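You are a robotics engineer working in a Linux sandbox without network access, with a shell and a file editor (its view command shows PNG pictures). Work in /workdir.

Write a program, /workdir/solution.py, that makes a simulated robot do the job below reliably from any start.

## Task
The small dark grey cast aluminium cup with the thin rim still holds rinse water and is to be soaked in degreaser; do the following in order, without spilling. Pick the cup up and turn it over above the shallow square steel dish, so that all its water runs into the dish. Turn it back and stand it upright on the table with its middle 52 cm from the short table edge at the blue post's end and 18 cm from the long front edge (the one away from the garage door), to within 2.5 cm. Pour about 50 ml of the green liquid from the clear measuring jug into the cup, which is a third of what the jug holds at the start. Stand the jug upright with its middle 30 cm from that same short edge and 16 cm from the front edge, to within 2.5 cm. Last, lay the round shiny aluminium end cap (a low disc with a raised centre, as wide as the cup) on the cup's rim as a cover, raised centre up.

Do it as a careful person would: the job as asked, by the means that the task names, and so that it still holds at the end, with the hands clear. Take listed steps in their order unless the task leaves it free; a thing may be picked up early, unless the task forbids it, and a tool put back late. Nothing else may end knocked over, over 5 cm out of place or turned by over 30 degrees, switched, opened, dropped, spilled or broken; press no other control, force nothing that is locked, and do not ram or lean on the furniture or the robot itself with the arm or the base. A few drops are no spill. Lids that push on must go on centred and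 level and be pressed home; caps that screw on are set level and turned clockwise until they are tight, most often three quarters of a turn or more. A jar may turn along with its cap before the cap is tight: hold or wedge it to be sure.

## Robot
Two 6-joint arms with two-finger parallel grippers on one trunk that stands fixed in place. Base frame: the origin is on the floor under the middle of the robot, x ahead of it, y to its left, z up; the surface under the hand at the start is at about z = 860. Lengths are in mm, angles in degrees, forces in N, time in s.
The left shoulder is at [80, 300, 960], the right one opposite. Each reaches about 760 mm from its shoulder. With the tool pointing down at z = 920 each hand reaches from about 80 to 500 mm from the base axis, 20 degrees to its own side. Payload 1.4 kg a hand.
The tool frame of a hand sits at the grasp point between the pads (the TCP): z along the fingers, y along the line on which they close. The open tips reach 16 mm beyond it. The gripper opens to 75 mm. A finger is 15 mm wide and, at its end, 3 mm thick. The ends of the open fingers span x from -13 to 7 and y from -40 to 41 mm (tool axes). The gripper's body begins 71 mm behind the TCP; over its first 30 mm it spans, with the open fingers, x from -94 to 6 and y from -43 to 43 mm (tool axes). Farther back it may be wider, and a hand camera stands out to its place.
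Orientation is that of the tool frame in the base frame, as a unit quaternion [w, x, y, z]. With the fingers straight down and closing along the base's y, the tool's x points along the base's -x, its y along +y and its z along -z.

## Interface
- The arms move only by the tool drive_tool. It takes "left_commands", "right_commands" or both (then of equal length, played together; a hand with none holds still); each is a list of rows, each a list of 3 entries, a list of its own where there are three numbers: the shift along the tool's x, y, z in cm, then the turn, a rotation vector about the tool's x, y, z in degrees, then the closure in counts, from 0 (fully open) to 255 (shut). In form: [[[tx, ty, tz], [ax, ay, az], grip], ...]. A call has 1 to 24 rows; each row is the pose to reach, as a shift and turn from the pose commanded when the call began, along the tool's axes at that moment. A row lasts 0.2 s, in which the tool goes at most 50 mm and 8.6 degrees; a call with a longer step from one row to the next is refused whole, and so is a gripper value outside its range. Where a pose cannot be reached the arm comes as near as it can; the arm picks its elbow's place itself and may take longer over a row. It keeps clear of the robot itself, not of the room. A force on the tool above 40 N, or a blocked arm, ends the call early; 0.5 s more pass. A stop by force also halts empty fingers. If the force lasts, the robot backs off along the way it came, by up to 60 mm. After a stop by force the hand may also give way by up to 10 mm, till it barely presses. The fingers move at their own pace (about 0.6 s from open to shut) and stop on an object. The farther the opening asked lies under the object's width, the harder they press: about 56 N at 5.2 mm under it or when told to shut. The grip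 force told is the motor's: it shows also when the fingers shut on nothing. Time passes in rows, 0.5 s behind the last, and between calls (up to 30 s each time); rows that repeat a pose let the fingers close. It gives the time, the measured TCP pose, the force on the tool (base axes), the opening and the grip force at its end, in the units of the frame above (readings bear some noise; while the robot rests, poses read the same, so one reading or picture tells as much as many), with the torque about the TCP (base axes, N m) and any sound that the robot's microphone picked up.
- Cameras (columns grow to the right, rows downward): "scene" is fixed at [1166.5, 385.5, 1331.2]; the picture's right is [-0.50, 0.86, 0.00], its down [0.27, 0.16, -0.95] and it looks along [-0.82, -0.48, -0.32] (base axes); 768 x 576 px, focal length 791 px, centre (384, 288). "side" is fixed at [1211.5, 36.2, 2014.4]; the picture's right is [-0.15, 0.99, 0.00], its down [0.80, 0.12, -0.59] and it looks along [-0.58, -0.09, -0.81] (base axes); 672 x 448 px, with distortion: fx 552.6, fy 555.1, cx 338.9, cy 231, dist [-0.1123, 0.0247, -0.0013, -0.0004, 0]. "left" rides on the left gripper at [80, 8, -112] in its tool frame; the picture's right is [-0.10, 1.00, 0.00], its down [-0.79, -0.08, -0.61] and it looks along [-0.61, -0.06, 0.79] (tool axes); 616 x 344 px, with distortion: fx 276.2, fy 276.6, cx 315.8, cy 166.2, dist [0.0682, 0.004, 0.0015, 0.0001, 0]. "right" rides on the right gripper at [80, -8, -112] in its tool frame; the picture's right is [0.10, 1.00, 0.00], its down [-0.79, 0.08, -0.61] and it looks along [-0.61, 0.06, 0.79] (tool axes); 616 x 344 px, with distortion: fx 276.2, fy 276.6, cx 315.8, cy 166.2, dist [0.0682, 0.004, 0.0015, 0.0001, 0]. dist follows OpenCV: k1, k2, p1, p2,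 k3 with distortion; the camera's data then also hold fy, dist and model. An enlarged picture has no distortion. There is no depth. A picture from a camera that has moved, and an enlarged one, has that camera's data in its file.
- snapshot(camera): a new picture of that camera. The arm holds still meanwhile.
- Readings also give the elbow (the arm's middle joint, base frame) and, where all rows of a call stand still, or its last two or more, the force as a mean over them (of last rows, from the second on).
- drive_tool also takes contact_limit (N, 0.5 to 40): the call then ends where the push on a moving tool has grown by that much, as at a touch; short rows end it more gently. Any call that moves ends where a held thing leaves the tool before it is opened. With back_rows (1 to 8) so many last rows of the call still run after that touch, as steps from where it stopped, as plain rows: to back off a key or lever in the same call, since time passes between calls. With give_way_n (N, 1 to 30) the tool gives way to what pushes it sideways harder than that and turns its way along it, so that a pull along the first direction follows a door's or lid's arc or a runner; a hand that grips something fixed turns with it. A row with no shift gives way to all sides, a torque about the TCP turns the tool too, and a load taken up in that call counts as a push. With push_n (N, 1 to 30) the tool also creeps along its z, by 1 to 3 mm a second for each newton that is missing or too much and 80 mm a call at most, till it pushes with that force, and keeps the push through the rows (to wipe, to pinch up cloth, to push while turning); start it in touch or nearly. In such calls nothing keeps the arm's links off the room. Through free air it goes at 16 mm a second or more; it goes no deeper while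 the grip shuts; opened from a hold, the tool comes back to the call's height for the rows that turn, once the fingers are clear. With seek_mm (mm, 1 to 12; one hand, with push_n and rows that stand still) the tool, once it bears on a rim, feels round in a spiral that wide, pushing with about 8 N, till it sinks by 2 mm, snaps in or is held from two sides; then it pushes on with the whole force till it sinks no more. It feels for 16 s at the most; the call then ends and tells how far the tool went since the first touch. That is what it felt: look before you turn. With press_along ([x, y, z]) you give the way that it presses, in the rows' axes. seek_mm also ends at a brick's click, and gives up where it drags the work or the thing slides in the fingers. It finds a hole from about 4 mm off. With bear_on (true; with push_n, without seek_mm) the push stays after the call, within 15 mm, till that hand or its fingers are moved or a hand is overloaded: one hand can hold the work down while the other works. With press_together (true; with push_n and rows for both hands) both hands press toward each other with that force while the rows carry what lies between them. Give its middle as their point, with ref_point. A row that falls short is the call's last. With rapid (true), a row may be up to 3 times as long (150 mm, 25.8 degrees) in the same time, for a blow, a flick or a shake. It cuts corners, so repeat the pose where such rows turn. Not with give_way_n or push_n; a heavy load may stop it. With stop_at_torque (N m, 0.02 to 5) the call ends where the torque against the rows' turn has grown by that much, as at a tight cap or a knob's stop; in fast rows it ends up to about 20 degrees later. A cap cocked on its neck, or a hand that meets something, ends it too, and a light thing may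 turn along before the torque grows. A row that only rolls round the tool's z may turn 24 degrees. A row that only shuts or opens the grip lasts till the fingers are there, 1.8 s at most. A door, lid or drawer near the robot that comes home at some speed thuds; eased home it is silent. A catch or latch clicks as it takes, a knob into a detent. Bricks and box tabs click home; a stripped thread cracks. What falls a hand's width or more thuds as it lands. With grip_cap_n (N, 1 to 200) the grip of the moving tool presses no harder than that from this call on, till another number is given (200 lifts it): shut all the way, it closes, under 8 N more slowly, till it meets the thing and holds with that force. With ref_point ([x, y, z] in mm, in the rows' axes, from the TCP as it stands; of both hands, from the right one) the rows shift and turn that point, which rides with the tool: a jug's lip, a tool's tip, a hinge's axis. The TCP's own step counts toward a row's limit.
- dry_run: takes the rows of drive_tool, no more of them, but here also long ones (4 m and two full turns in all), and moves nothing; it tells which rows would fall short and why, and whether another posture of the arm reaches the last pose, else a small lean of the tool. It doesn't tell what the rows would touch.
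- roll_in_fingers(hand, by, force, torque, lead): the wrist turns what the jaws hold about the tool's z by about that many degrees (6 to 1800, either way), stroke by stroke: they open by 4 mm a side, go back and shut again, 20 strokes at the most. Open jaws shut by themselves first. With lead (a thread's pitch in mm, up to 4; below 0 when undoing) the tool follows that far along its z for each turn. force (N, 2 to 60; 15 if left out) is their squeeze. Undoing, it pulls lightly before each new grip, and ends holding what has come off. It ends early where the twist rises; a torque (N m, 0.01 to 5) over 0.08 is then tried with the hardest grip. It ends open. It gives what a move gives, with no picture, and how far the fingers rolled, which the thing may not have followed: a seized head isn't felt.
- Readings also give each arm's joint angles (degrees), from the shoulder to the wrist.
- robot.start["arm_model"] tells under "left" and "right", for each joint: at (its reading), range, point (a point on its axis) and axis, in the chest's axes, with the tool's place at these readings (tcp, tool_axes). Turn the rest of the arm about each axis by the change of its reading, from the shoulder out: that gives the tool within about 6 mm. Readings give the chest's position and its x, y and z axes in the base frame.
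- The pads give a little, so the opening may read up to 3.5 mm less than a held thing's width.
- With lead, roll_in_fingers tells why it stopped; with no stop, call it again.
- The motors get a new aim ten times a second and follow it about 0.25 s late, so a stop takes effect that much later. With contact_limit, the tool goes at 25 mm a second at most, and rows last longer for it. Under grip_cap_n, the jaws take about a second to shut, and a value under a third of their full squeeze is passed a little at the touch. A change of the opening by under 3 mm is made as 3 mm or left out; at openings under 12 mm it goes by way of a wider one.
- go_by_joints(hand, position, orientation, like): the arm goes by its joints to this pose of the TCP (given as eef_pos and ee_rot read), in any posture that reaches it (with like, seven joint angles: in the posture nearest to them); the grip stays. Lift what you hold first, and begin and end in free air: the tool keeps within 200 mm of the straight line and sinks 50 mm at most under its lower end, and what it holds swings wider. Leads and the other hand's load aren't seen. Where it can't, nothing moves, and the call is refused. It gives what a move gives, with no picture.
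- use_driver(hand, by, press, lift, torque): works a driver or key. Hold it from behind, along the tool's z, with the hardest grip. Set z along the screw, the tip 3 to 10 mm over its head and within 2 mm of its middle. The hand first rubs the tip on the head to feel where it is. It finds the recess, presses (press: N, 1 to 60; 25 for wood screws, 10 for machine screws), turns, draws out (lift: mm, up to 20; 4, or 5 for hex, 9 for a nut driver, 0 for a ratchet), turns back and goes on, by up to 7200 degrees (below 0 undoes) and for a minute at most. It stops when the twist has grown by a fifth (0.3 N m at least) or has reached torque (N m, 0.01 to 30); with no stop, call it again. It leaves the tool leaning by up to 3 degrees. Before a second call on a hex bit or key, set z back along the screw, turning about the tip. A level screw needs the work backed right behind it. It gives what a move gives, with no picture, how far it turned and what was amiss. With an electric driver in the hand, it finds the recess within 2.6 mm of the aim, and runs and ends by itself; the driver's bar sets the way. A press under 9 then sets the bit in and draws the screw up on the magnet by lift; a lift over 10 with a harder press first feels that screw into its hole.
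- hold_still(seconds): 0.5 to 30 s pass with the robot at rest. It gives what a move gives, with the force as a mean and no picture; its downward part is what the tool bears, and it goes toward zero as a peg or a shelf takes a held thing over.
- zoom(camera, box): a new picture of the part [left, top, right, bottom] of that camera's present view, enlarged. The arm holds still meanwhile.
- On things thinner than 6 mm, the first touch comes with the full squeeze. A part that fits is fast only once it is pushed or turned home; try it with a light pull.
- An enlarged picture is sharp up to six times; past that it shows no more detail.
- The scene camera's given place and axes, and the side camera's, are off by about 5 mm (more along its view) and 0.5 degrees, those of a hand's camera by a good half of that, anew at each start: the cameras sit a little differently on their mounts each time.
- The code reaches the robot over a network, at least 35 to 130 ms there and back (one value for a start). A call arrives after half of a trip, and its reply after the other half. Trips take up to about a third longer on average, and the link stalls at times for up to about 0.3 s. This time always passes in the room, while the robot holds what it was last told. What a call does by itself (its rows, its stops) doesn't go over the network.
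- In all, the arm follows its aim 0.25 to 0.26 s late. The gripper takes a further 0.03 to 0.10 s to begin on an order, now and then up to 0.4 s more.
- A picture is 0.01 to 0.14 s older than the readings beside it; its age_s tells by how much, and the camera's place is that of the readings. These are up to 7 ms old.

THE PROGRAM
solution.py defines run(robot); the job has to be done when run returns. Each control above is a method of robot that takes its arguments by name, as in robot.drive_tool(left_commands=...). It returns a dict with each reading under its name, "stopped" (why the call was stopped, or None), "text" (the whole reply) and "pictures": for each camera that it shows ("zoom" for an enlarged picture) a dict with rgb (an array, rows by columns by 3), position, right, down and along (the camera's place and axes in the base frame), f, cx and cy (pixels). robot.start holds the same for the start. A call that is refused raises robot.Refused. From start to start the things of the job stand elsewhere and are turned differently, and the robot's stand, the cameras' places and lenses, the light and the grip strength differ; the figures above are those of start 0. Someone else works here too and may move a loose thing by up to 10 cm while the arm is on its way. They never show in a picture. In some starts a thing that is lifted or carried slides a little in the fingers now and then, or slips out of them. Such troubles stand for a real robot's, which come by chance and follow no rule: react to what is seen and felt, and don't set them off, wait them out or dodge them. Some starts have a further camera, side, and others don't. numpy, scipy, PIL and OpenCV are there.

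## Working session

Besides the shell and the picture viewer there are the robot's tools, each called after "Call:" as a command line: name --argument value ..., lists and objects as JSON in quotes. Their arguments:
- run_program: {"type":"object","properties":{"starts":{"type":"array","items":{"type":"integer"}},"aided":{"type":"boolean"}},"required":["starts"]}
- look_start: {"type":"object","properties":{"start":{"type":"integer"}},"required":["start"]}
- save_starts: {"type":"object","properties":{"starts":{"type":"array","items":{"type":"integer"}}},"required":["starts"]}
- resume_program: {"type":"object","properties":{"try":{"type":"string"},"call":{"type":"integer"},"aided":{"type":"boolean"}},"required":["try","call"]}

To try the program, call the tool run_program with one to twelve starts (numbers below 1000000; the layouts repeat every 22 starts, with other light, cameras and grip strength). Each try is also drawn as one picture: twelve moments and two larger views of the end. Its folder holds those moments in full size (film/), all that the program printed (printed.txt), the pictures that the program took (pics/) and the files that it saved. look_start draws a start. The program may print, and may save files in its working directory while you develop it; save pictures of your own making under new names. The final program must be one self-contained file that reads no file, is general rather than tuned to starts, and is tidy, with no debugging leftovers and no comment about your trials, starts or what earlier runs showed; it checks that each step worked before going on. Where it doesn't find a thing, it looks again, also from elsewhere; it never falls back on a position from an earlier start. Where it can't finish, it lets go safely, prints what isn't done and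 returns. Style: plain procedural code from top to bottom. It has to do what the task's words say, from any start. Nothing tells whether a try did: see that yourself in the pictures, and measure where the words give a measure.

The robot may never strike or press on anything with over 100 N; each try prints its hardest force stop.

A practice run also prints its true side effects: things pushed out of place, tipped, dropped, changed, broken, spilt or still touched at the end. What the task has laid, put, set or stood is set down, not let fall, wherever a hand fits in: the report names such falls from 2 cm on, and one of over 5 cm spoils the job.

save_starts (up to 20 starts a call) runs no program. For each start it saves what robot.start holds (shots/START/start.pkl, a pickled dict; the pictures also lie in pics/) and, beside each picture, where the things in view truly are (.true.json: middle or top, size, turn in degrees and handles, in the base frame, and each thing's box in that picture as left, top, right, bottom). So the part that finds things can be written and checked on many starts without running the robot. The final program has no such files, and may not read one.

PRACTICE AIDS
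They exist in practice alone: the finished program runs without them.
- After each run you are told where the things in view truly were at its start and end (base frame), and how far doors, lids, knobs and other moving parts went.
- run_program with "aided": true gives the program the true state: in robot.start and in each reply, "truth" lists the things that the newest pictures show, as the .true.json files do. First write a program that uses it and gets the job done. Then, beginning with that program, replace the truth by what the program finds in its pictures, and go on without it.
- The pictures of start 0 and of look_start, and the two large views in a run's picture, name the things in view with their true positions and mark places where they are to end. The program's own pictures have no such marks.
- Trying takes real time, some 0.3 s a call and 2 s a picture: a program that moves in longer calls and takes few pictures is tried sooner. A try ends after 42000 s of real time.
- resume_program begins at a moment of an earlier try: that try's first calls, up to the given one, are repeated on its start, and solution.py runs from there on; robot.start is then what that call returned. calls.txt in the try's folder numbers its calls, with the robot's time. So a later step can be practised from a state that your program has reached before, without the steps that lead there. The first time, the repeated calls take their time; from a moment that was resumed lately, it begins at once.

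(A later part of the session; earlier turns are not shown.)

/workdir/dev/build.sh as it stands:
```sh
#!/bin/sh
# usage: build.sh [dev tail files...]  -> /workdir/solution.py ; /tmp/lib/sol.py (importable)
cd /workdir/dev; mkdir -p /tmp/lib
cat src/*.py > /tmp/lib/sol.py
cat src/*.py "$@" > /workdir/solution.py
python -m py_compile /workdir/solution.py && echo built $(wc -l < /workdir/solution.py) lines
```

```bash
cd /workdir/dev && cat src/70_job.py; cat hooks.py x7.py sm.py
```

```text
# ---------------------------------------------------------------- the job

def goal_of(name):
    from_front, from_side = GOALS[name]
    return foot_of("corner") + [from_front, GOAL_TRIM[name] - from_side, 0]


def at_goal(name):
    return length(foot_of(name) - goal_of(name)) < 15


def review(next_up=None):
    """Check where all things stand, as someone may have moved them."""
    for name in sorted(WATCHER, key=lambda name: name == next_up):
        confirm(WATCHER[name], name)
        if WATCHER[name] == "left":
            park("left")


def empty_cup():
    pick_up("right", "cup", goal_of("cup"))
    travel("right", tipping("right", plan_emptying("right"), 0.0), CARRY_PACE)
    watch("left", foot_of("dish"))
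    if not sight("left", "dish"):
        raise Trouble("the dish is not where it was")
    if not check_seat("right"):
        raise Trouble("the cup does not sit well in the fingers")
    way = plan_emptying("right")
    tip("right", way, 30, 0.3)
    settle("right")
    tilts = np.linspace(30, way["tilts"][-1], 25)
    tip_briskly("right", way, tilts[1:])
    link["robot"].hold_still(seconds=2)
    check_seat("right")
    if tilt_of(held_pose("right")[1]) < 100:
        raise Trouble("the cup has not turned over")
    tip_briskly("right", way, tilts[-2::-1])
    right_again("right")
    park("left")


def stand(name):
    """Stand a thing at its goal, unless it is there already."""
    hand = CARRIER[name]
    if arms[hand]["load"] is None:
        if at_goal(name):
            return
        park(OTHER[hand])
        pick_up(hand, name, goal_of(name))
    set_down(hand, free_spot(name, goal_of(name), 9))
    park(OTHER[hand])
    confirm(hand, name)
    park(hand)
    if not at_goal(name):
        raise Trouble(f"the {name} does not stand at its goal")


def pour_once(way):
    """Tip the jug over the cup for what is still missing, and measure what the cup then holds."""
    if not sight("right", "cup"):
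        raise Trouble("the cup is not where it was")
    for tilt in (0, 35, 50, BRINK - 3, BRINK - 3):
        tip("left", way, tilt, 0.3 if tilt < 40 else 0.15)
        settle("left")
        if not check_seat("left"):
            raise Trouble("the jug does not sit well in the fingers")
        way = plan_pouring("left", [way["direction"]])
    tip("left", way, BRINK, 0.1)
    before, onset = progress.get("poured", 0), progress.get("onset", ONSET)
    tilt = min(onset + (before + (DOSE_ML - 2 - before) / SHARE) / ML_PER_DEGREE, way["tilts"][-1])
    progress["poured"] = DOSE_ML - 2
    tip_briskly("left", way, np.r_[BRINK + (tilt - BRINK) * eased(8), [tilt] * 6,
                                   tilt + (BRINK - 5 - tilt) * eased(8)])
    right_again("left")
    after = measure_liquid("right")
    if after is None:
        watch("right", foot_of("cup") + 30 * Z, elevation=55, distance=280, floor=100)
        after = measure_liquid("right")
    if after is not None:
        onset_seen = tilt - (before + (after - before) / SHARE) / ML_PER_DEGREE
        progress.update(poured=after, onset=min(onset_seen, onset + 4))


def dose():
    if progress.get("poured", 0) > ENOUGH_ML:
        return
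    review("jug")
    stand("cup")
    park("right")
    pick_up("left", "jug", goal_of("jug"))
    park("right")
    way = plan_pouring("left", bearing("left", foot_of("cup")) + np.arange(40.0, 121, 10))
    travel("left", tipping("left", way, 0.0), CARRY_PACE)
    settle("left")
    for _ in range(3):
        swept = room_taken("left", tipping("left", way, np.linspace(0, 80, 8)))
        at_brink = compose(tipping("left", way, BRINK), arms["left"]["load"][1])
        both = np.vstack([hull_points("jug", at_brink)[::2], hull_points("cup", pose_of("cup"))])
        watch("right", foot_of("cup") + HEIGHT["cup"] * Z, way["direction"] + 70, 48, 300, 100, swept, both)
        pour_once(way)
        if progress["poured"] > ENOUGH_ML:
            return
    raise Trouble("too little liquid has run into the cup")


def watch_rim():
    """Bring the left camera to where it sees the cup's rim across the right camera's view."""
    rim = foot_of("cup") + HEIGHT["cup"] * Z
    watch("left", rim, bearing("right", rim) - 80, 35, 300, 120)


def cap_offset(cap):
    """How far a cap near that pose is off the cup's middle, or None if that cannot be seen.

    Each hand camera tells the part that lies across its view.
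    """
    ways, amounts = [], []
    for hand in HANDS:
        close = enlarge(look(hand), np.vstack([hull_points("cup", pose_of("cup")), hull_points("cap", cap)]), 18)
        wall, wall_quality, _ = fit(close, wall_outline, pose_of("cup"), [5, 5, 3, 0, 0, 0])
        lid, lid_quality, _ = fit(close, cap_outline, shifted(cap, wall[0] - foot_of("cup")), [4, 4, 3, 1, 2, 0], 2000)
        if wall_quality < GOOD_FIT["cup"] or lid_quality < GOOD_FIT["cap"]:
            return None
        ways.append(level(azimuth_of(wall[0] - eye_pose(close)[0]) + 90))
        amounts.append(ways[-1] @ (lid[0] - wall[0]))
    return np.linalg.pinv(ways) @ amounts


def covered():
    offset = cap_offset(pose_of("cap"))
    return offset is not None and length(offset) < 5


def cover_cup():
    if progress.get("cap raised"):
        watch("right", foot_of("cap"))
        watch_rim()
        if covered():
            return
    review("cap")
    stand("cup")
    stand("jug")
    pick_up("right", "cap", foot_of("cup") + HEIGHT["cup"] * Z)
    upright = plan_landing("right", foot_of("cup") + HEIGHT["cup"] * Z, ("cup",))
    travel("right", resting("right", foot_of("cup") + (HEIGHT["cup"] + 22) * Z, upright), CARRY_PACE)
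    if not (check_seat("right") and sight("right", "cup")):
        raise Trouble("the cap is not seen above the cup")
    rim = foot_of("cup") + HEIGHT["cup"] * Z
    watch_rim()
    for _ in range(3):
        go_straight("right", resting("right", rim + 7 * Z, upright), 0.1)
        settle("right")
        offset = cap_offset(held_pose("right"))
        if offset is None or length(offset) < 1.5:
            break
        rim[:2] = (held_pose("right")[0] - offset)[:2]
    go_straight("right", resting("right", rim - 5 * Z, upright), 0.08)
    let_go("right")
    if not covered():
        raise Trouble("the cap does not lie on the middle of the cup's rim")


def free_hand(hand):
    """Bring a hand up from the table, with what it still holds upright."""
    arm = arms[hand]
    if arm["load"] and not in_fingers(hand):
        let_go(hand)
    elif arm["way"]:
        right_again(hand)
    elif not arm["load"] and aimed_pose(hand)[0][2] < TABLE + 100:
        with suppress(Trouble):
            back_off(hand)
    if not arm["load"]:
        rise(hand)


def recover():
    """Get back to empty hands and known places."""
    for hand in HANDS:
        free_hand(hand)
    for hand in HANDS:
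        if arms[hand]["load"]:
            held = arms[hand]["load"][0]
            for name in set(WATCHER) - {held}:
                with suppress(Trouble):
                    confirm(OTHER[hand], name)
            park(OTHER[hand])
            set_down(hand, free_spot(held, foot_of(held) * [1, 1, 0] + TABLE * Z, 90))
    park_both()
    if len(headings) == len(WATCHER):
        review()


def attempt(step):
    """Try a step a few times, and tell whether it has worked."""
    for count in range(4):
        try:
            if count:
                recover()
            step()
            return True
        except (Trouble, link["robot"].Refused) as trouble:
            print(f"Trouble: {trouble}.")
    return False


def give_up():
    """Lower what is held onto the table, let go and bring the hands clear."""
    for hand in HANDS:
        with suppress(Trouble, link["robot"].Refused):
            free_hand(hand)
        with suppress(Trouble, link["robot"].Refused):
            if arms[hand]["load"]:
                name, (foot, axes) = arms[hand]["load"][0], held_pose(hand)
                spot = free_spot(name, foot * [1, 1, 0] + TABLE * Z, 120)
                travel(hand, holding(hand, (spot + 20 * Z, axes)), CARRY_PACE)
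                go_straight(hand, holding(hand, (spot - 3 * Z, axes)), 0.1)
                let_go(hand)
            park(hand)


def run(robot):
    set_up(robot)
    steps = [("finding the things", survey),
             ("emptying the cup", empty_cup),
             ("standing the cup at its place", lambda: stand("cup")),
             ("pouring the degreaser", dose),
             ("standing the jug at its place", lambda: stand("jug")),
             ("covering the cup", cover_cup),
             ("bringing the hands clear", park_both)]
    for number, (_, step) in enumerate(steps):
        if not attempt(step):
            give_up()
            print("Not done:", ", ".join(words for words, _ in steps[number:]) + ".")
            return
    print(f"Done. The cup holds about {progress['poured']:.0f} ml.")


# ======== development hooks
import pickle, copy
LOG=[]; TRUTH={}
NAMES=dict(cup='cast filter bowl',dish='square weighing dish',jug='measuring jug',cap='round bearing end cap',tab='table front strip')
class Tap:
    def __init__(s,robot): s.robot=robot; s.start=robot.start; s.Refused=robot.Refused; s.n=0; s.see(robot.start)
    def see(s,r):
        for t in r.get('truth') or []: TRUTH[t['name']]=t
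    def __getattr__(s,k):
        def call(**kw):
            r=getattr(s.robot,k)(**kw); s.n+=1; s.see(r)
            if r.get('heard'): say('heard',r['heard'])
            if r.get('stopped'): say('stopped',r['stopped'])
            return r
        return call
OUT=open('dev.txt','w')
def say(*a):
    f=lambda v: str(np.round(v,1).tolist()) if isinstance(v,np.ndarray) else f'{v:.2f}' if isinstance(v,(float,np.floating)) else str(v)
    print(f"[{link['robot'].n} {link['readings'].get('time_s')}]",*map(f,a),file=OUT,flush=True)
def tpose(n):
    t=TRUTH[NAMES[n]]; p=np.array(t['centre'],float); p[2]-=HEIGHT[n]/2; yaw=t['yaw']+(180 if n=='jug' else 0)
    if n=='jug': p+=15*level(float(yaw))
    return p,about(Z,yaw)
def snap_state(): return copy.deepcopy(dict(arms=arms,belief=belief,headings=headings,progress=progress,truth=TRUTH,readings={k:v for k,v in link['readings'].items() if k not in('pictures','text','truth','arm_model')}))
_shoot=shoot
def shoot(hand,box=None):
    k=_shoot(hand,box); import sys
    LOG.append(dict(shot={a:b for a,b in k.items() if a!='fields'},box=box,state=snap_state(),call=link['robot'].n,tag='/'.join(sys._getframe(i).f_code.co_name for i in (3,2,1))))
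    k['index']=len(LOG)-1
    return k
_fit=fit
def fit(shot,shape,pose,doubt,*a,**kw):
    r=_fit(shot,shape,pose,doubt,*a,**kw)
    if 'index' in shot: LOG[shot['index']].setdefault('fits',[]).append((shape.__name__,compose(inverse(eye_pose(shot)),r[0]),r[1],r[2]))
    say(' fit',shot.get('index'),shape.__name__[:-8],'at',r[0][0],'moved',r[0][0]-pose[0],turn_vector(r[0][1]@pose[1].T),'q',r[1],'seen',r[2])
    return r
def extra(cam,centre,radius,tag):
    pics=link['robot'].start['pictures']
    if cam not in pics: return
    c=pics[cam]; P,R=camera_pose(c); v=(centre-P)@R; uv=pixels(c,v); s=radius*c['f']/v[2]; size=c['rgb'].shape[1::-1]
    lo,hi=np.clip(uv-s,0,size),np.clip(uv+s,0,size)
    if (hi-lo).min()<12: return
    p=link['robot'].zoom(camera=cam,box=[int(x) for x in (*lo,*hi)])['pictures']['zoom']
    LOG.append(dict(shot=p,box=1,state=snap_state(),call=link['robot'].n,tag=tag+cam))
def status(hand,tag=''):
    r=link['readings']; a=aimed_pose(hand); t=true_pose(hand)
    say(tag,hand,'tcp',t[0],'err',t[0]-a[0],turn_vector(t[1]@a[1].T),'slack',arms[hand]['slack'],'F',r[hand+'_contact_force'],'T',r[hand+'_ft_torque'],'open',opening(hand),r[hand+'_finger_force'])
    if arms[hand]['load']:
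        n,seat=arms[hand]['load']; p=compose(t,seat); say('     ',n,'est',p[0],'tilt',tilt_of(p[1]),'truth',{k:v for k,v in TRUTH.get(NAMES[n],{}).items() if k not in('name','size')},'est centre',p[0]+p[1]@[-15*(n=='jug'),0,HEIGHT[n]/2])
def dump():
    log=[dict(e,shot=dict(e['shot'],rgb=cv2.imencode('.jpg',e['shot']['rgb'][...,::-1],[cv2.IMWRITE_JPEG_QUALITY,96])[1].tobytes())) for e in LOG]
    pickle.dump(dict(log=log,start=link['robot'].start,truth=TRUTH),open('log.pkl','wb'))
def revive(robot,run,index):
    D=pickle.load(open(f'/workdir/runs/{run}/log.pkl','rb')); st=D['log'][index]['state']
    t=Tap(robot); t.start=D['start']; t.n=D['log'][index]['call']; link.update(robot=t,readings=st['readings'])
    arms.update(st['arms']); belief.update(st['belief']); headings.update(st['headings']); progress.update(st['progress']); TRUTH.update(st['truth'])
def tr(n):
    t=TRUTH[NAMES[n]]; say('   true',n,*[t.get(k) for k in('centre','yaw','tilt','handles')])
def tsurvey(hands=HANDS):
    for h in HANDS: rise(h)
    for n in SOLIDS:
        if NAMES[n] not in TRUTH: link['robot'].snapshot(camera='right')
        p,R=tpose(n); forget(n,p); headings[n]=azimuth_of(R[:,0])
    t=TRUTH[NAMES['tab']]['top']; forget('corner',np.array([t[0]-135,t[1]+790]))
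    for h in hands:
        shots=[]
        for v in [(0,320,250,30),(32,350,250,30),(0,220,200,14)]:
            travel(h,polar_pose(h,*v)); shots.append(shoot(h))
        square_up_roughly(shots); learn_mount(shots)
        for k in shots: square_up(k)
        say(h,errors_of(h))
def inhand(h,n,tag):
    link['robot'].snapshot(camera=h)
    t=TRUTH[NAMES[n]]; p,R=true_pose(h); est=compose((p,R),arms[h]['load'][1]) if arms[h]['load'] else None
    say(tag,'open',opening(h),'tilt',t.get('tilt'),'est',tilt_of(est[1]) if est else '', 'centre in tool',R.T@(np.array(t['centre'])-p),'handle',R.T@(np.array(t['handles'][0])-p) if 'handles' in t else '','z',t['centre'][2],'yaw',t['yaw'])

def report():
    if NAMES['tab'] in TRUTH: say('corner',foot_of('corner')[:2]-(np.array(TRUTH[NAMES['tab']]['top'][:2])+[-135,790]),*[f"{n} {(foot_of(n)-tpose(n)[0])[:2].round(1)}" for n in headings])
def st(h,tag):
    r=link['readings']; a=aimed_pose(h); t=true_pose(h); o=[]
    if arms[h]['load']:
        n,seat=arms[h]['load']; p=compose(t,seat); o=[n,'at',p[0],'tilt',tilt_of(p[1])]
        if NAMES[n] in TRUTH: T=TRUTH[NAMES[n]]; o+=['true',T.get('tilt'),'cerr',p[0]+p[1]@[-15*(n=='jug'),0,HEIGHT[n]/2]-T['centre']]
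    say(tag,h,'err',t[0]-a[0],'F',np.array(r[h+'_contact_force']),'open',opening(h),*o)
def wrap(name,after=None,before=None):
    f=globals()[name]
    def g(*a,**k):
        if before: before(*a)
        try: r=f(*a,**k)
        except Trouble as e: say('TROUBLE in',name,e); raise
        if after: after(r,*a)
        return r
    g.__name__=name; globals()[name]=g
wrap('tip',lambda r,h,w,t,p: st(h,f'tip {t}'))
wrap('tip_briskly',lambda r,h,w,t: (st(h,f'brisk {max(t):.2f}'),extra('scene',foot_of('cup' if h=='left' else 'dish')+40*Z,130,'poured')),lambda h,w,t: st(h,'brink'))
wrap('measure_liquid',lambda r,h: say('MEASURED',r))
wrap('cap_offset',lambda r,c: say('OFFSET',r,'true',np.array(TRUTH[NAMES['cap']]['centre'])-TRUTH[NAMES['cup']]['centre'] if TRUTH else ''))
wrap('travel',lambda r,h,*a: arms[h]['load'] and st(h,'carried'))
wrap('pick_up',lambda r,h,n,d: st(h,'picked'),lambda h,n,d: say('PICK',n))
wrap('let_go',None,lambda h: st(h,'let go'))
wrap('search',None,lambda h,n,*a: say('SEARCH',n))
wrap('recover',None,lambda: say('RECOVER'))
for n in ('survey','empty_cup','stand','dose','cover_cup'): wrap(n,lambda r,*a,n=n: (say('DONE',n,*a),report()))
_run=run
def run(robot):
    try:
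        _run(Tap(robot))
        if len(headings)==4: extra('scene',foot_of('jug')+30*Z,80,'jug'); extra('scene',foot_of('cup')+30*Z,80,'cup'); extra('side',foot_of('cup')+30*Z,350,'end')
    finally: dump()
"""summary of dev logs"""
import sys,glob,re
for d in sorted(sum([glob.glob(f'/workdir/runs/{a}*') for a in sys.argv[1:]],[]),key=lambda s:(s.split('/')[-1][:3],int(s.split('start')[-1]))):
    try: L=open(d+'/dev.txt').read().splitlines()
    except: continue
    print('==',d.split('/')[-1])
    for l in L:
        if re.search('TROUBLE|RECOVER|stopped|heard|MEASURED|brisk 7|brisk 8|OFFSET',l): print('  ',l[:150])
    print('  ',[l for l in L if 'corner' in l][-1][:150] if any('corner' in l for l in L) else '')
```

```bash
cd /workdir/dev && cat src/30_see.py
```

```text
# ---------------------------------------------------------------- pictures

def camera_pose(picture):
    axes = np.array([picture["right"], picture["down"], picture["along"]]).T
    return np.array(picture["position"], float), Rotation.from_matrix(axes).as_matrix()


def eye_pose(shot, errors=None):
    """The camera's true pose when the picture was taken."""
    errors = errors_of(shot["hand"]) if errors is None else errors
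    mount = shifted(arms[shot["hand"]]["mount"], errors[..., 6:9])
    return compose(corrected(shot["hand"], shot["tool"], errors), mount)


def pixels(shot, points):
    """Where points given in the camera's frame show in the picture."""
    depth = np.maximum(points[..., 2], 1)
    x, y = points[..., 0] / depth, points[..., 1] / depth
    if "dist" in shot:
        k1, k2, p1, p2, k3 = shot["dist"]
        r2 = np.minimum(x * x + y * y, 4)
        gain = 1 + r2 * (k1 + r2 * (k2 + r2 * k3))
        x, y = (x * gain + 2 * p1 * x * y + p2 * (r2 + 2 * x * x),
                y * gain + 2 * p2 * x * y + p1 * (r2 + 2 * y * y))
    return np.stack([shot["cx"] + shot["f"] * x, shot["cy"] + shot.get("fy", shot["f"]) * y], -1)


def project(shot, points):
    position, axes = eye_pose(shot)
    return pixels(shot, (points - position) @ axes)


def rays(shot, places):
    """Unit vectors, in the camera's frame, through places in the picture."""
    flat = (places - [shot["cx"], shot["cy"]]) / [shot["f"], shot.get("fy", shot["f"])]
    if "dist" in shot:
        flat = cv2.undistortPoints(flat[:, None], np.eye(3), np.asarray(shot["dist"], float))[:, 0]
    return unit(np.c_[flat, np.ones(len(flat))])


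def sample(image, places):
    """An image's values at many places; zero outside it."""
    flat = np.clip(places - 0.5, -9, 9000).astype(np.float32).reshape(-1, places.shape[-2], 2)
    values = cv2.remap(image, flat[..., 0], flat[..., 1], cv2.INTER_LINEAR)
    return values.reshape(places.shape[:-1] + image.shape[2:])


def past_fingers(picture, hand, width):
    """A mask that is 1 where a hand, opened so wide, does not hide its camera's view."""
    position, axes = shifted(arms[hand]["mount"], errors_of(hand)[6:9])
    profile = [(16, -6, 4), (-15, -27, 9), (-36, -48, 16), (-58, -94, 27), (-72, -94, 27)]
    blocks = [[(x, y, z) for x in (-94, 12) for y in (-50, 50) for z in (-58, -100)]]
    for side in (-1, 1):
        for pair in zip(profile, profile[1:]):
            blocks.append([(x, side * y, z) for z, back, thick in pair
                           for x in (back, 8) for y in (width / 2, width / 2 + thick)])
    mask = np.ones(picture["rgb"].shape[:2], np.float32)
    for block in blocks:
        corners = pixels(picture, (np.array(block, float) - position) @ axes)
        cv2.fillConvexPoly(mask, cv2.convexHull(corners.astype(np.int32)), 0)
    return mask


def open_view(shot):
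    """A mask that is 1 where nothing of the robot hides the view."""
    mask = past_fingers(shot, shot["hand"], shot["opening"])
    position, axes = eye_pose(shot)
    for centre, radius in zip((shot["other arm"][0] - position) @ axes, shot["other arm"][1]):
        if centre[2] > 0.5 * length(centre):
            place = np.clip(pixels(shot, centre), -9000, 9000).astype(int).tolist()
            cv2.circle(mask, place, int(radius * shot["f"] / centre[2]), 0, -1)
    for points in shot.get("screens", ()):
        cv2.fillConvexPoly(mask, cv2.convexHull(project(shot, points).astype(np.int32)), 0)
    size = 2 * int(shot["f"] / 90) + 1
    return cv2.erode(mask, np.ones((size, size), np.uint8))


def shoot(hand, box=None):
    """A new picture from a hand camera, or an enlarged part of one."""
    if box is None:
        picture = link["robot"].snapshot(camera=hand)["pictures"][hand]
    else:
        picture = link["robot"].zoom(camera=hand, box=box)["pictures"]["zoom"]
    tool = compose(camera_pose(picture), inverse(arms[hand]["mount"]))
    other = arm_balls(OTHER[hand], true_pose(OTHER[hand]), opening(OTHER[hand]))
    return {**picture, "hand": hand, "tool": tool, "opening": opening(hand), "other arm": other, "fields": {}}


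def enlarge(shot, points, margin):
    """An enlarged picture of some points, or the picture itself if they are out of view."""
    places, size = project(shot, points), shot["rgb"].shape[1::-1]
    extra = margin * shot["f"] / length(points.mean(0) - eye_pose(shot)[0])
    low, high = np.clip(places.min(0) - extra, 0, size), np.clip(places.max(0) + extra, 0, size)
    if (high - low).min() < 20:
        return shot
    return shoot(shot["hand"], [int(value) for value in (*low, *high)])


def edge_field(shot, blur, masked=True):
    """Per pixel: the doubled direction of the edge times its strength, the strength, the mask."""
    if (blur, masked) not in shot["fields"]:
        image = cv2.GaussianBlur(np.log(shot["rgb"].astype(np.float32) + 30), (0, 0), blur)
        gx, gy = cv2.Sobel(image, -1, 1, 0) * blur / 8, cv2.Sobel(image, -1, 0, 1) * blur / 8
        a, b = (gx * gx - gy * gy).mean(2), 2 * (gx * gy).mean(2)
        power = np.hypot(a, b) + 1e-12
        mask = open_view(shot) if masked else np.ones_like(power)
        strength = mask * np.sqrt(power) / (np.sqrt(power) + 0.012) * power / (power + 9e-6)
        field = np.dstack([strength * a / power, strength * b / power, strength, mask])
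        shot["fields"][blur, masked] = field.astype(np.float32)
    return shot["fields"][blur, masked]


def support(shot, outline, pose, blur, masked=True):
    """How well an outline lies on edges, at poses in the camera's frame; also how much is in view."""
    turned = np.swapaxes(pose[1], -1, -2)
    points = pose[0][..., None, :] + outline[:, :3] @ turned
    places = pixels(shot, points)
    along = unit(pixels(shot, points + outline[:, 3:] @ turned) - places)
    a, b, strength, seen = np.moveaxis(sample(edge_field(shot, blur, masked), places), -1, 0)
    u, v = along[..., 0], along[..., 1]
    agreement = np.maximum(-(a * (u * u - v * v) + 2 * b * u * v) / (strength + 1e-6), 0)
    return (strength * (agreement ** 4 - 0.19) / 0.81).mean(-1), seen.mean(-1)


def maximise(score, doubt, tries, rounds=12):
    """Cross-entropy search round zero. The score is told whether the search is still coarse."""
    random = np.random.default_rng(0)
    centre = best = np.zeros(len(doubt))
    spread = np.diag(np.asarray(doubt, float) ** 2)
    for step in range(rounds):
        samples = random.multivariate_normal(centre, spread, tries, method="eigh", check_valid="ignore")
        samples[0] = best
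        elite = samples[np.argsort(-score(samples, centre, step < rounds // 3))[:max(12, tries // 14)]]
        best, centre = elite[0], elite[:4].mean(0)
        spread = 0.2 * spread + 0.8 * (elite - centre).T @ (elite - centre) / len(elite)
    return best


def fit(shot, shape, pose, doubt, tries=1000, masked=True, pivot=(0, 0, 0)):
    """Fit an outline near a pose, with so much doubt in its shift (base axes) and turn (own axes).

    Gives the pose, the support of the part in view and the share that is in view.
    """
    eye = eye_pose(shot)
    fine = 1.2 if shot["f"] > 400 else 0.8

    def moved(change):
        axes = pose[1] @ turn(change[..., 3:])
        return pose[0] + change[..., :3] + (pose[1] - axes) @ pivot, axes

    def judge(change, centre, blur):
        outline = shape(compose(inverse(moved(centre)), eye)[0])
        total, seen = support(shot, outline, compose(inverse(eye), moved(change)), blur, masked)
        return total / (seen + 0.05) * 1.05, seen

    def score(change, centre, coarse):
        value, seen = judge(change, centre, 2.5 * fine if coarse else fine)
        return value * np.sqrt(seen) - 0.004 * ((change / np.maximum(doubt, 1e-6)) ** 2).sum(-1)

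    best = maximise(score, doubt, tries)
    value, seen = judge(best[None], best, fine)
    return moved(best), value[0], seen[0]


# ---------------------------------------------------------------- outlines
# An outline is a list of points with their tangents, as seen from an eye in the thing's frame.

def curve(points):
    return np.c_[points, unit(np.gradient(points, axis=0))]


def stroke(start, end, count):
    return curve(np.linspace(start, end, count))


def ring(eye, radius, height, count, first=-180, last=180):
    """Part of a level circle; its angles count from the side that faces the eye."""
    angles = azimuth_of(eye) + first + (np.arange(count) + 0.5) * (last - first) / count
    return np.c_[radius * level(angles) + height * Z, level(angles + 90)]


def flanks(eye, low, high, count):
    """The two side lines of a cone between two (radius, height) pairs."""
    radius = low[0] + (high[0] - low[0]) * (eye[2] - low[1]) / (high[1] - low[1])
    half = np.degrees(np.arccos(np.clip(radius / length(eye[:2]), -1, 1)))
    sides = level(azimuth_of(eye) + np.array([half, -half]))
    return np.vstack([stroke(low[0] * s + low[1] * Z, high[0] * s + high[1] * Z, count) for s in sides])


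def wall_outline(eye):
    lean = np.clip(np.arctan2(eye[2] - 5, length(eye[:2])), 0, None)
    heel = (31, 10) if 7 * np.sin(lean) > 10 * np.cos(lean) else (24, 0.3)
    return np.vstack([flanks(eye, (31, 12), (31, 54), 12), ring(eye, *heel, 10, -55, 55)])


def cup_outline(eye):
    if eye[2] < 60:
        return np.vstack([wall_outline(eye), ring(eye, 31, 54.7, 22, -75, 75)])
    return np.vstack([wall_outline(eye), ring(eye, 31, 54.7, 36), ring(eye, 28, 55, 36)])


def rounded_edge(eye, radius, height, bend, count, first, last):
    """The outer contour of a level ring that has that outer radius and a round section."""
    outward = level(azimuth_of(eye) + np.linspace(first, last, count))
    out, up = outward @ eye - (radius - bend), eye[2] - height
    slope = (np.arctan2(up, out) - np.arccos(np.minimum(bend / np.hypot(out, up), 1)))[:, None]
    return curve((radius - bend + bend * np.cos(slope)) * outward + (height + bend * np.sin(slope)) * Z)


def cap_outline(eye):
    return np.vstack([rounded_edge(eye, 31, 4, 3.8, 44, -112, 112), rounded_edge(eye, 22.3, 13.4, 1.8, 26, 85, 275),
                      ring(eye, 23, 8.2, 20, -85, 85), flanks(eye, (22.3, 9.5), (22.3, 12), 3)])


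def dish_outline(eye):
    side = np.vstack([stroke([59, -46, 12], [59, 46, 12], 14),
                      curve([47, 47, 12] + 12 * level(np.array([20.0, 45, 70])))])
    return np.vstack([np.c_[side[:, :3] @ quarter, side[:, 3:] @ quarter]
                      for quarter in about(Z, [0, 90, 180, 270])])


def handle_outline(eye):
    bend = np.radians(np.linspace(15, 90, 6))
    spine = curve(np.vstack([np.linspace([-93.7, 0, 36], [-96.8, 0, 113], 16),
                             np.c_[-76.8 - 20 * np.cos(bend), 0 * bend, 113 + 20 * np.sin(bend)],
                             [[-66, 0, 133]]]))
    normal = np.cross(spine[:, 3:], spine[:, :3] - eye)
    flat = np.cross(spine[:, 3:], Y)
    u, v = 5.6 * (normal * flat).sum(1)[:, None], 11 * normal[:, 1:2]
    side = np.c_[(5.6 * u * flat + 11 * v * Y) / np.hypot(u, v), 0 * flat]
    return np.vstack([spine + side, spine - side])


def jug_outline(eye):
    angles = np.arange(-180.0, 180, 6)
    rim = curve((59.6 + 10.5 * np.exp(-(angles / 20) ** 2))[:, None] * level(angles) + 145 * Z)
    marks = [curve((50.6 + 0.0685 * z) * level(np.linspace(70, 84 - 8 * (step % 2), 3 - step % 2)) + (z + side) * Z)
             for step, z in enumerate(SCALE_MARKS) for side in (-0.9, 0.9)]
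    walls = [flanks(eye, (50.9, 5), (57.75, 105), 20), flanks(eye, (48.5, 5), (55.35, 105), 10),
             ring(eye, 50.6, 0.5, 20, -80, 80), ring(eye, 48.6, 3.6, 12, -75, 75)]
    return JUG_SHRINK * np.vstack(marks + walls + [rim, handle_outline(eye)])


def finger_outline(eye):
    lines = [((7, 40.9, 14), (7.1, 45.6, -12), 10), ((-4.4, 37.5, 14), (-31.6, 37.5, -22), 10),
             ((5.5, 37.5, 16), (-3.4, 37.5, 16), 4), ((7, 38.5, 16), (7, 40.5, 16), 3)]
    return np.vstack([stroke(np.multiply(start, [1, side, 1]), np.multiply(end, [1, side, 1]), count)
                      for start, end, count in lines for side in (-1, 1)])


OUTLINES = {"cup": cup_outline, "cap": cap_outline, "dish": dish_outline, "jug": jug_outline}


# ---------------------------------------------------------------- learning the arms' errors

def learn(rows, surprise, noise):
    """Kalman update: rows @ (change of the unknowns) = surprise, with that noise covariance."""
    cov = belief["cov"]
    gain = cov @ rows.T @ np.linalg.inv(rows @ cov @ rows.T + noise)
    cov = cov - gain @ rows @ cov
    belief.update(mean=belief["mean"] + gain @ surprise, cov=(cov + cov.T) / 2)


def loosen(hand, doubt):
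    belief["cov"][SLOTS[hand], SLOTS[hand]] += np.diag(np.asarray(doubt, float) ** 2)


def sensitivity(shot, point):
    """How a point that rides with the camera shifts, and the camera turns, with each unknown."""
    errors = errors_of(shot["hand"])
    eye, nudged = eye_pose(shot), eye_pose(shot, errors + 0.1 * np.eye(12))
    rows = np.zeros((6, len(belief["mean"])))
    rows[:3, SLOTS[shot["hand"]]] = (nudged[0] + nudged[1] @ (eye[1].T @ (point - eye[0])) - point).T
    rows[3:, SLOTS[shot["hand"]]] = turn_vector(nudged[1] @ eye[1].T).T
    return rows[:3] / 0.1, rows[3:] / 0.1


def straight_lines(shot):
    """Per straight edge in view: the normal of its plane of sight, its middle ray, its length."""
    grey = cv2.cvtColor(shot["rgb"], cv2.COLOR_RGB2GRAY)
    found = cv2.createLineSegmentDetector(cv2.LSD_REFINE_STD, 0.8).detect(grey)[0]
    ends = np.zeros((0, 2, 2)) if found is None else found.reshape(-1, 2, 2).astype(float) + 0.5
    sizes = length(ends[:, 1] - ends[:, 0])
    if (sizes > 15).sum() < 4:
        return np.zeros((0, 3)), np.zeros((0, 3)), np.zeros(0)
    kept = (sizes > 15) & (sample(open_view(shot), ends.mean(1)) > 0.5)
    first, second = rays(shot, ends[:, 0])[kept], rays(shot, ends[:, 1])[kept]
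    return unit(np.cross(first, second)), unit(first + second), sizes[kept]


def line_doubt(sizes):
    return np.hypot(np.radians(0.25), 0.5 / sizes * np.sqrt(20 / sizes))


def square_up_roughly(shots):
    """Find the turn of the camera that makes most lines in like views run along the room's axes."""
    steps = np.arange(-14.0, 15)
    swings = np.stack(np.meshgrid(steps, steps, steps), -1).reshape(-1, 3)
    votes = -((swings / 5) ** 2).sum(1)
    for shot in shots:
        normals, _, sizes = straight_lines(shot)
        tool = corrected(shot["hand"], shot["tool"], errors_of(shot["hand"]))[1]
        miss = np.abs(tool @ turn(swings) @ tool.T @ eye_pose(shot)[1] @ normals.T).min(1)
        votes += np.exp(-0.5 * (miss / np.hypot(line_doubt(sizes), 0.012)) ** 2) @ np.sqrt(sizes)
    learn(sensitivity(shots[-1], shots[-1]["tool"][0])[1], tool @ swings[votes.argmax()], 0.4 * np.eye(3))


def square_up(shot):
    """Refine the arm's errors from the lines that run along the room's axes."""
    loosen(shot["hand"], ARM_DRIFT)
    normals, middles, sizes = straight_lines(shot)
    axes = eye_pose(shot)[1]
    rows = sensitivity(shot, shot["tool"][0])[1]
    prior = np.linalg.inv(rows @ belief["cov"] @ rows.T + 0.1 * np.eye(3))
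    swing = np.zeros(3)
    for width in (5, 4, 3, 2, 2, 1.5, 1.5, 1.5):
        turned = (turn(swing) @ axes).T
        nearest = np.eye(3)[np.abs(normals @ turned).argmin(1)]
        miss = (normals @ turned * nearest).sum(1)
        doubt = line_doubt(sizes) * np.sqrt(1 - np.minimum((middles @ turned * nearest).sum(1) ** 2, 0.8))
        weight = 1 / doubt ** 2 / (1 + (miss / (width * doubt)) ** 2) ** 2
        slope = np.radians(np.cross(normals @ turned, nearest))
        evidence = (slope.T * weight) @ slope
        pull = (slope.T * weight) @ (slope @ swing - miss)
        swing = np.linalg.solve(evidence + prior, pull)
    noise = np.linalg.inv(evidence + 1e-3 * np.eye(3))
    learn(rows, noise @ pull, 2 * noise + 0.02 * np.eye(3))


def look(hand):
    shot = shoot(hand)
    square_up(shot)
    return shot


def learn_mount(shots):
    """Find where the camera sits on its mount from where the open fingers show."""
    hand = shots[0]["hand"]
    steady = np.median([shot["rgb"] for shot in shots], axis=0).astype(np.uint8)
    shot = dict(shots[0], rgb=steady, fields={})
    tool = corrected(hand, shot["tool"], errors_of(hand))
    expected = shifted(tool, tool[1] @ FINGER_BIAS)
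    pose, quality, _ = fit(shot, finger_outline, expected, [4, 4, 4, 0, 0, 0], 1500, masked=False)
    if quality > 0.5:
        rows = np.zeros((3, len(belief["mean"])))
        rows[:, SLOTS[hand]] = np.eye(12)[6:9]
        learn(rows, tool[1].T @ (expected[0] - pose[0]), np.eye(3))


def forget(name, foot):
    """Start a thing's place anew: it is about there, but not tied to anything else."""
    slot = SLOTS[name]
    belief["cov"][slot, :] = belief["cov"][:, slot] = 0
    belief["cov"][slot, slot] = 100.0 ** 2 * np.eye(2)
    belief["mean"][slot] = foot[:2]


def learn_place(name, shot, pose):
    """Take in a sighting of a thing that stands on the table."""
    sight = pose[0] - eye_pose(shot)[0]
    noise = (0.3 + 0.004 * length(sight)) ** 2 * np.eye(3) + 0.012 ** 2 * np.outer(sight, sight)
    rows = sensitivity(shot, pose[0])[0]
    rows[:2, SLOTS[name]] = -np.eye(2)
    surprise = foot_of(name) - pose[0]
    if name not in headings or surprise @ np.linalg.solve(rows @ belief["cov"] @ rows.T + noise, surprise) > 12:
        forget(name, pose[0])
    learn(rows, foot_of(name) - pose[0], noise)
    headings[name] = azimuth_of(pose[1][:, 0])
```

```bash
cd /workdir/dev && cat src/40_find.py; ./build.sh hooks.py x7.py
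```

```text
# ---------------------------------------------------------------- finding things

def greenness(shot):
    if "green" not in shot["fields"]:
        image = np.log(cv2.GaussianBlur(shot["rgb"].astype(np.float32), (0, 0), 1) + 12)
        tint = image[..., 1:2] - image[..., ::2]
        red, blue = np.moveaxis(tint - np.median(tint, axis=(0, 1)), -1, 0)
        shot["fields"]["green"] = np.clip(np.minimum(0.7 * red + 0.3 * blue, blue + 0.15), 0, 0.3)
    return shot["fields"]["green"]


def find_corner(shots):
    """Find the table's front edge together with the short edge at which it ends on the left."""
    def edge_support(start, end, shifts):
        outline = stroke(start, end, int(length(end - start) / 4))
        total, seen = np.sum([support(shot, outline, compose(inverse(eye_pose(shot)), (shifts, np.eye(3))), 0.8)
                              for shot in shots], axis=0)
        return total / (seen + 0.3)

    fronts = np.arange(200.0, 700)[:, None] * X + TABLE * Z
    marks, best = edge_support(-400 * Y, 400 * Y, fronts), (1.0, None)
    for _ in range(4):
        front = fronts[marks.argmax()]
        corners = front + np.arange(200.0, 900)[:, None] * Y
        ends = (marks.max() + edge_support(5 * X, 250 * X, corners)
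                + edge_support(-80 * Y, 0 * Y, corners) - edge_support(0 * Y, 80 * Y, corners))
        if ends.max() > best[0]:
            best = ends.max(), corners[ends.argmax()]
        marks[length(fronts - front) < 15] = -1
    if best[1] is not None:
        forget("corner", best[1])
    return best[1] is not None


def learn_edge(shot, across, along):
    """Take in where one of the two table edges shows in a picture."""
    eye = eye_pose(shot)
    points = foot_of("corner") + np.arange(0.0, 1000, 4)[:, None] * along
    points = points[(sample(open_view(shot), project(shot, points)) > 0.5) & (length(points - eye[0]) < 550)]
    if len(points) < 25:
        return
    shifts = np.arange(-25, 25, 0.5)[:, None] * across
    marks = support(shot, np.c_[points, 0 * points + along], compose(inverse(eye), (shifts, np.eye(3))), 0.8)[0]
    if marks.max() < 0.35:
        return
    normal = unit(np.cross(points.mean(0) - eye[0], along))
    row = normal @ sensitivity(shot, points.mean(0))[0]
    row[SLOTS["corner"]] = -normal[:2]
    learn(row[None], [-normal @ shifts[marks.argmax()]], 4.0 ** 2 * np.eye(1))


def likeness(shot, name, feet, heading):
    """How much a picture looks as if the thing stood at each of many places; how much is in view."""
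    eye = eye_pose(shot)
    if name == "jug":
        circles = np.vstack([radius * level(np.arange(0.0, 360, 20)) for radius in (20, 42, 75)])
        places = project(shot, feet[:, None] + circles + 12 * Z)
        seen = sample(open_view(shot), places).reshape(-1, 3, 18)
        green = (seen * sample(greenness(shot), places).reshape(-1, 3, 18)).sum(2) / (seen.sum(2) + 1e-6)
        share = seen.mean(2).min(1)
        return share * np.minimum(4 * (green[:, :2].mean(1) - green[:, 2]), 1), share
    facing = np.full(len(feet), heading) if name == "dish" else azimuth_of(eye[0] - feet)
    outline = OUTLINES[name](np.array([1.2, 0, 1]) * (eye[0][2] - TABLE))
    return support(shot, outline, compose(inverse(eye), (feet, about(Z, facing))), 1.2)


def candidates(shots, name):
    """The likeliest poses of a thing on the front part of the table, best first."""
    step, slip = (7.0, 3) if name in ("dish", "jug") else (3.5, 5)
    grid = np.meshgrid(np.arange(20, 340, step), np.arange(-1050, -20, step), [0])
    feet, found, poses = foot_of("corner") + np.stack(grid, -1).reshape(-1, 3), [], []
    in_view = [(sample(open_view(shot), project(shot, feet)[:, None])[:, 0] > 0.5)
               & (length(feet - eye_pose(shot)[0]) < 750) for shot in shots]
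    for heading in np.arange(0.0, 90, 7.5) if name == "dish" else [90.0]:
        sums = np.zeros((2, len(feet)))
        for shot, near in zip(shots, in_view):
            marks = np.zeros((2, len(feet)))
            if near.any():
                marks[:, near] = likeness(shot, name, feet[near], heading)
            marks = marks.reshape(2, *grid[0].shape[:2])
            sums += (0.8 * maximum_filter(marks, (1, slip, slip)) + 0.2 * marks).reshape(2, -1)
        found.append(np.c_[sums[0] / (sums[1] + 0.5), feet, np.full(len(feet), heading)])
    found = np.vstack(found)
    for other in set(headings) - {name}:
        found = found[length(found[:, 1:4] - foot_of(other)) > 50]
    for _ in range(4):
        best = found[found[:, 0].argmax()]
        poses.append((best[1:4], about(Z, best[4])))
        found = found[length(found[:, 1:4] - best[1:4]) > 40]
    return poses


def watch(hand, point, facing=None, elevation=45, distance=340, floor=180, keep_off=None, also=None):
    """Bring a hand to where its camera sees a point, as nearly as possible from the wished side.

    The hand stays out of the balls in keep_off, and has as many as it can of further points in view.
    """
    facing = bearing(hand, point) if facing is None else facing
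    choices = (range(-40, 41, 10), (-18, -11, -5, 0, 5), (0, 50, 100, 170, 250), range(-80, 81, 20),
               range(-28, 29, 14), (11, 19))
    changes = np.stack(np.meshgrid(*choices), -1).reshape(-1, 6)
    azimuth, elevation, distance, spin, aside, down = (changes + [facing, elevation, distance, 0.0, 0, 0]).T
    line = tool_axes(azimuth, 90 - elevation)
    axes = line @ about(Z, spin) @ about(X, aside) @ about(Y, down)
    tools = point - distance[:, None] * line[..., 2] - axes @ arms[hand]["mount"][0], axes
    room = np.min([joints_for(hand, tools)[1], hand_gap(hand, tools, opening(hand)) - 20,
                   tools[0][:, 2] - TABLE - floor, foot_of("corner")[0] + 240 - tools[0][:, 0]], axis=0)
    if keep_off:
        room = np.minimum(room, gap_to_balls(*arm_balls(hand, tools, opening(hand)), keep_off) - 25)
    cost = np.abs(changes) @ [0.2, 0, 0.04, 0.03, 0.15, -0.5] + 0.06 * changes[:, 1] ** 2
    if also is not None:
        picture, eyes = link["robot"].start["pictures"][hand], compose(tools, arms[hand]["mount"])
        places = pixels(picture, (also - eyes[0][:, None]) @ eyes[1])
        cost -= 50 * sample(past_fingers(picture, hand, opening(hand)), places).mean(1)
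    best = (8 * np.minimum(room, 6) - cost).argmax()
    if room[best] < 0:
        raise Trouble(f"the {hand} camera has no clear view")
    travel(hand, (tools[0][best], axes[best]))


def jug_heading(shot, foot):
    """The heading at which the jug's handle and spout lie best on edges."""
    eye = eye_pose(shot)
    poses = [(foot, axes) for axes in about(Z, np.arange(0.0, 360, 2))]
    marks = [support(shot, jug_outline(compose(inverse(pose), eye)[0]), compose(inverse(eye), pose), 1.5)[0]
             for pose in poses]
    return poses[int(np.argmax(marks))][1]


def sight(hand, name, expected=None, doubt=5.0):
    """Look closely at a thing that should be standing at about that pose, and learn its place."""
    pose = expected or pose_of(name)
    close = enlarge(look(hand), hull_points(name, pose), 8 + 2 * doubt)
    close["screens"] = [hull_points(arm["load"][0], held_pose(side)) for side, arm in arms.items()
                        if arm["load"] and arm["load"][0] != "jug"]
    if name == "jug" and expected:
        foot = fit(close, jug_outline, pose, [doubt, doubt, 2, 0, 0, 0], 1000)[0][0]
        pose, doubt = (foot, jug_heading(close, foot)), 3
    spin = 4 if name in ("dish", "jug") else 0
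    outline = wall_outline if name == "cup" and progress.get("cap raised") else OUTLINES[name]
    pose, quality, seen = fit(close, outline, pose, [doubt, doubt, 3, 0, 0, spin], 1000)
    if quality < GOOD_FIT[name] or seen < LEAST_SEEN:
        return False
    learn_place(name, close, pose)
    return True


def tour(hand, views):
    shots = []
    for view in views:
        travel(hand, polar_pose(hand, *view))
        shots.append(shoot(hand))
    return shots


def search(hand, name, shots=()):
    """Look closely at the likeliest places for a thing, and from other views if it is not there."""
    progress.pop(name + " raised", None)
    for views in (VIEWS[hand], MORE_VIEWS):
        shots = shots or tour(hand, views)
        for pose in candidates(shots, name):
            watch(hand, pose[0])
            if sight(hand, name, pose, 8):
                return
        shots = ()
    raise Trouble(f"the {name} cannot be found")


def confirm(hand, name):
    """Check from above that a thing stands at its known place, and search for it if not."""
    if name in headings:
        watch(hand, foot_of(name))
        if sight(hand, name) or sight(hand, name, pose_of(name), 15):
            return
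    search(hand, name)


def survey():
    """Learn the arms' errors, the table's edges and the places of all things."""
    shots = {}
    for hand in HANDS:
        rise(hand)
    for hand in HANDS:
        shots[hand] = tour(hand, VIEWS[hand])
        square_up_roughly(shots[hand])
        learn_mount(shots[hand])
        for shot in shots[hand]:
            square_up(shot)
    shots = shots["left"] + shots["right"]
    if not find_corner(shots):
        shots += tour("left", MORE_VIEWS)
        if not find_corner(shots):
            raise Trouble("the table's corner cannot be found")
    for shot in shots:
        learn_edge(shot, X, -Y)
        learn_edge(shot, Y, X)
    for name, hand in WATCHER.items():
        search(hand, name, shots)
        if hand == "left":
            park(hand)
built 1764 lines
```

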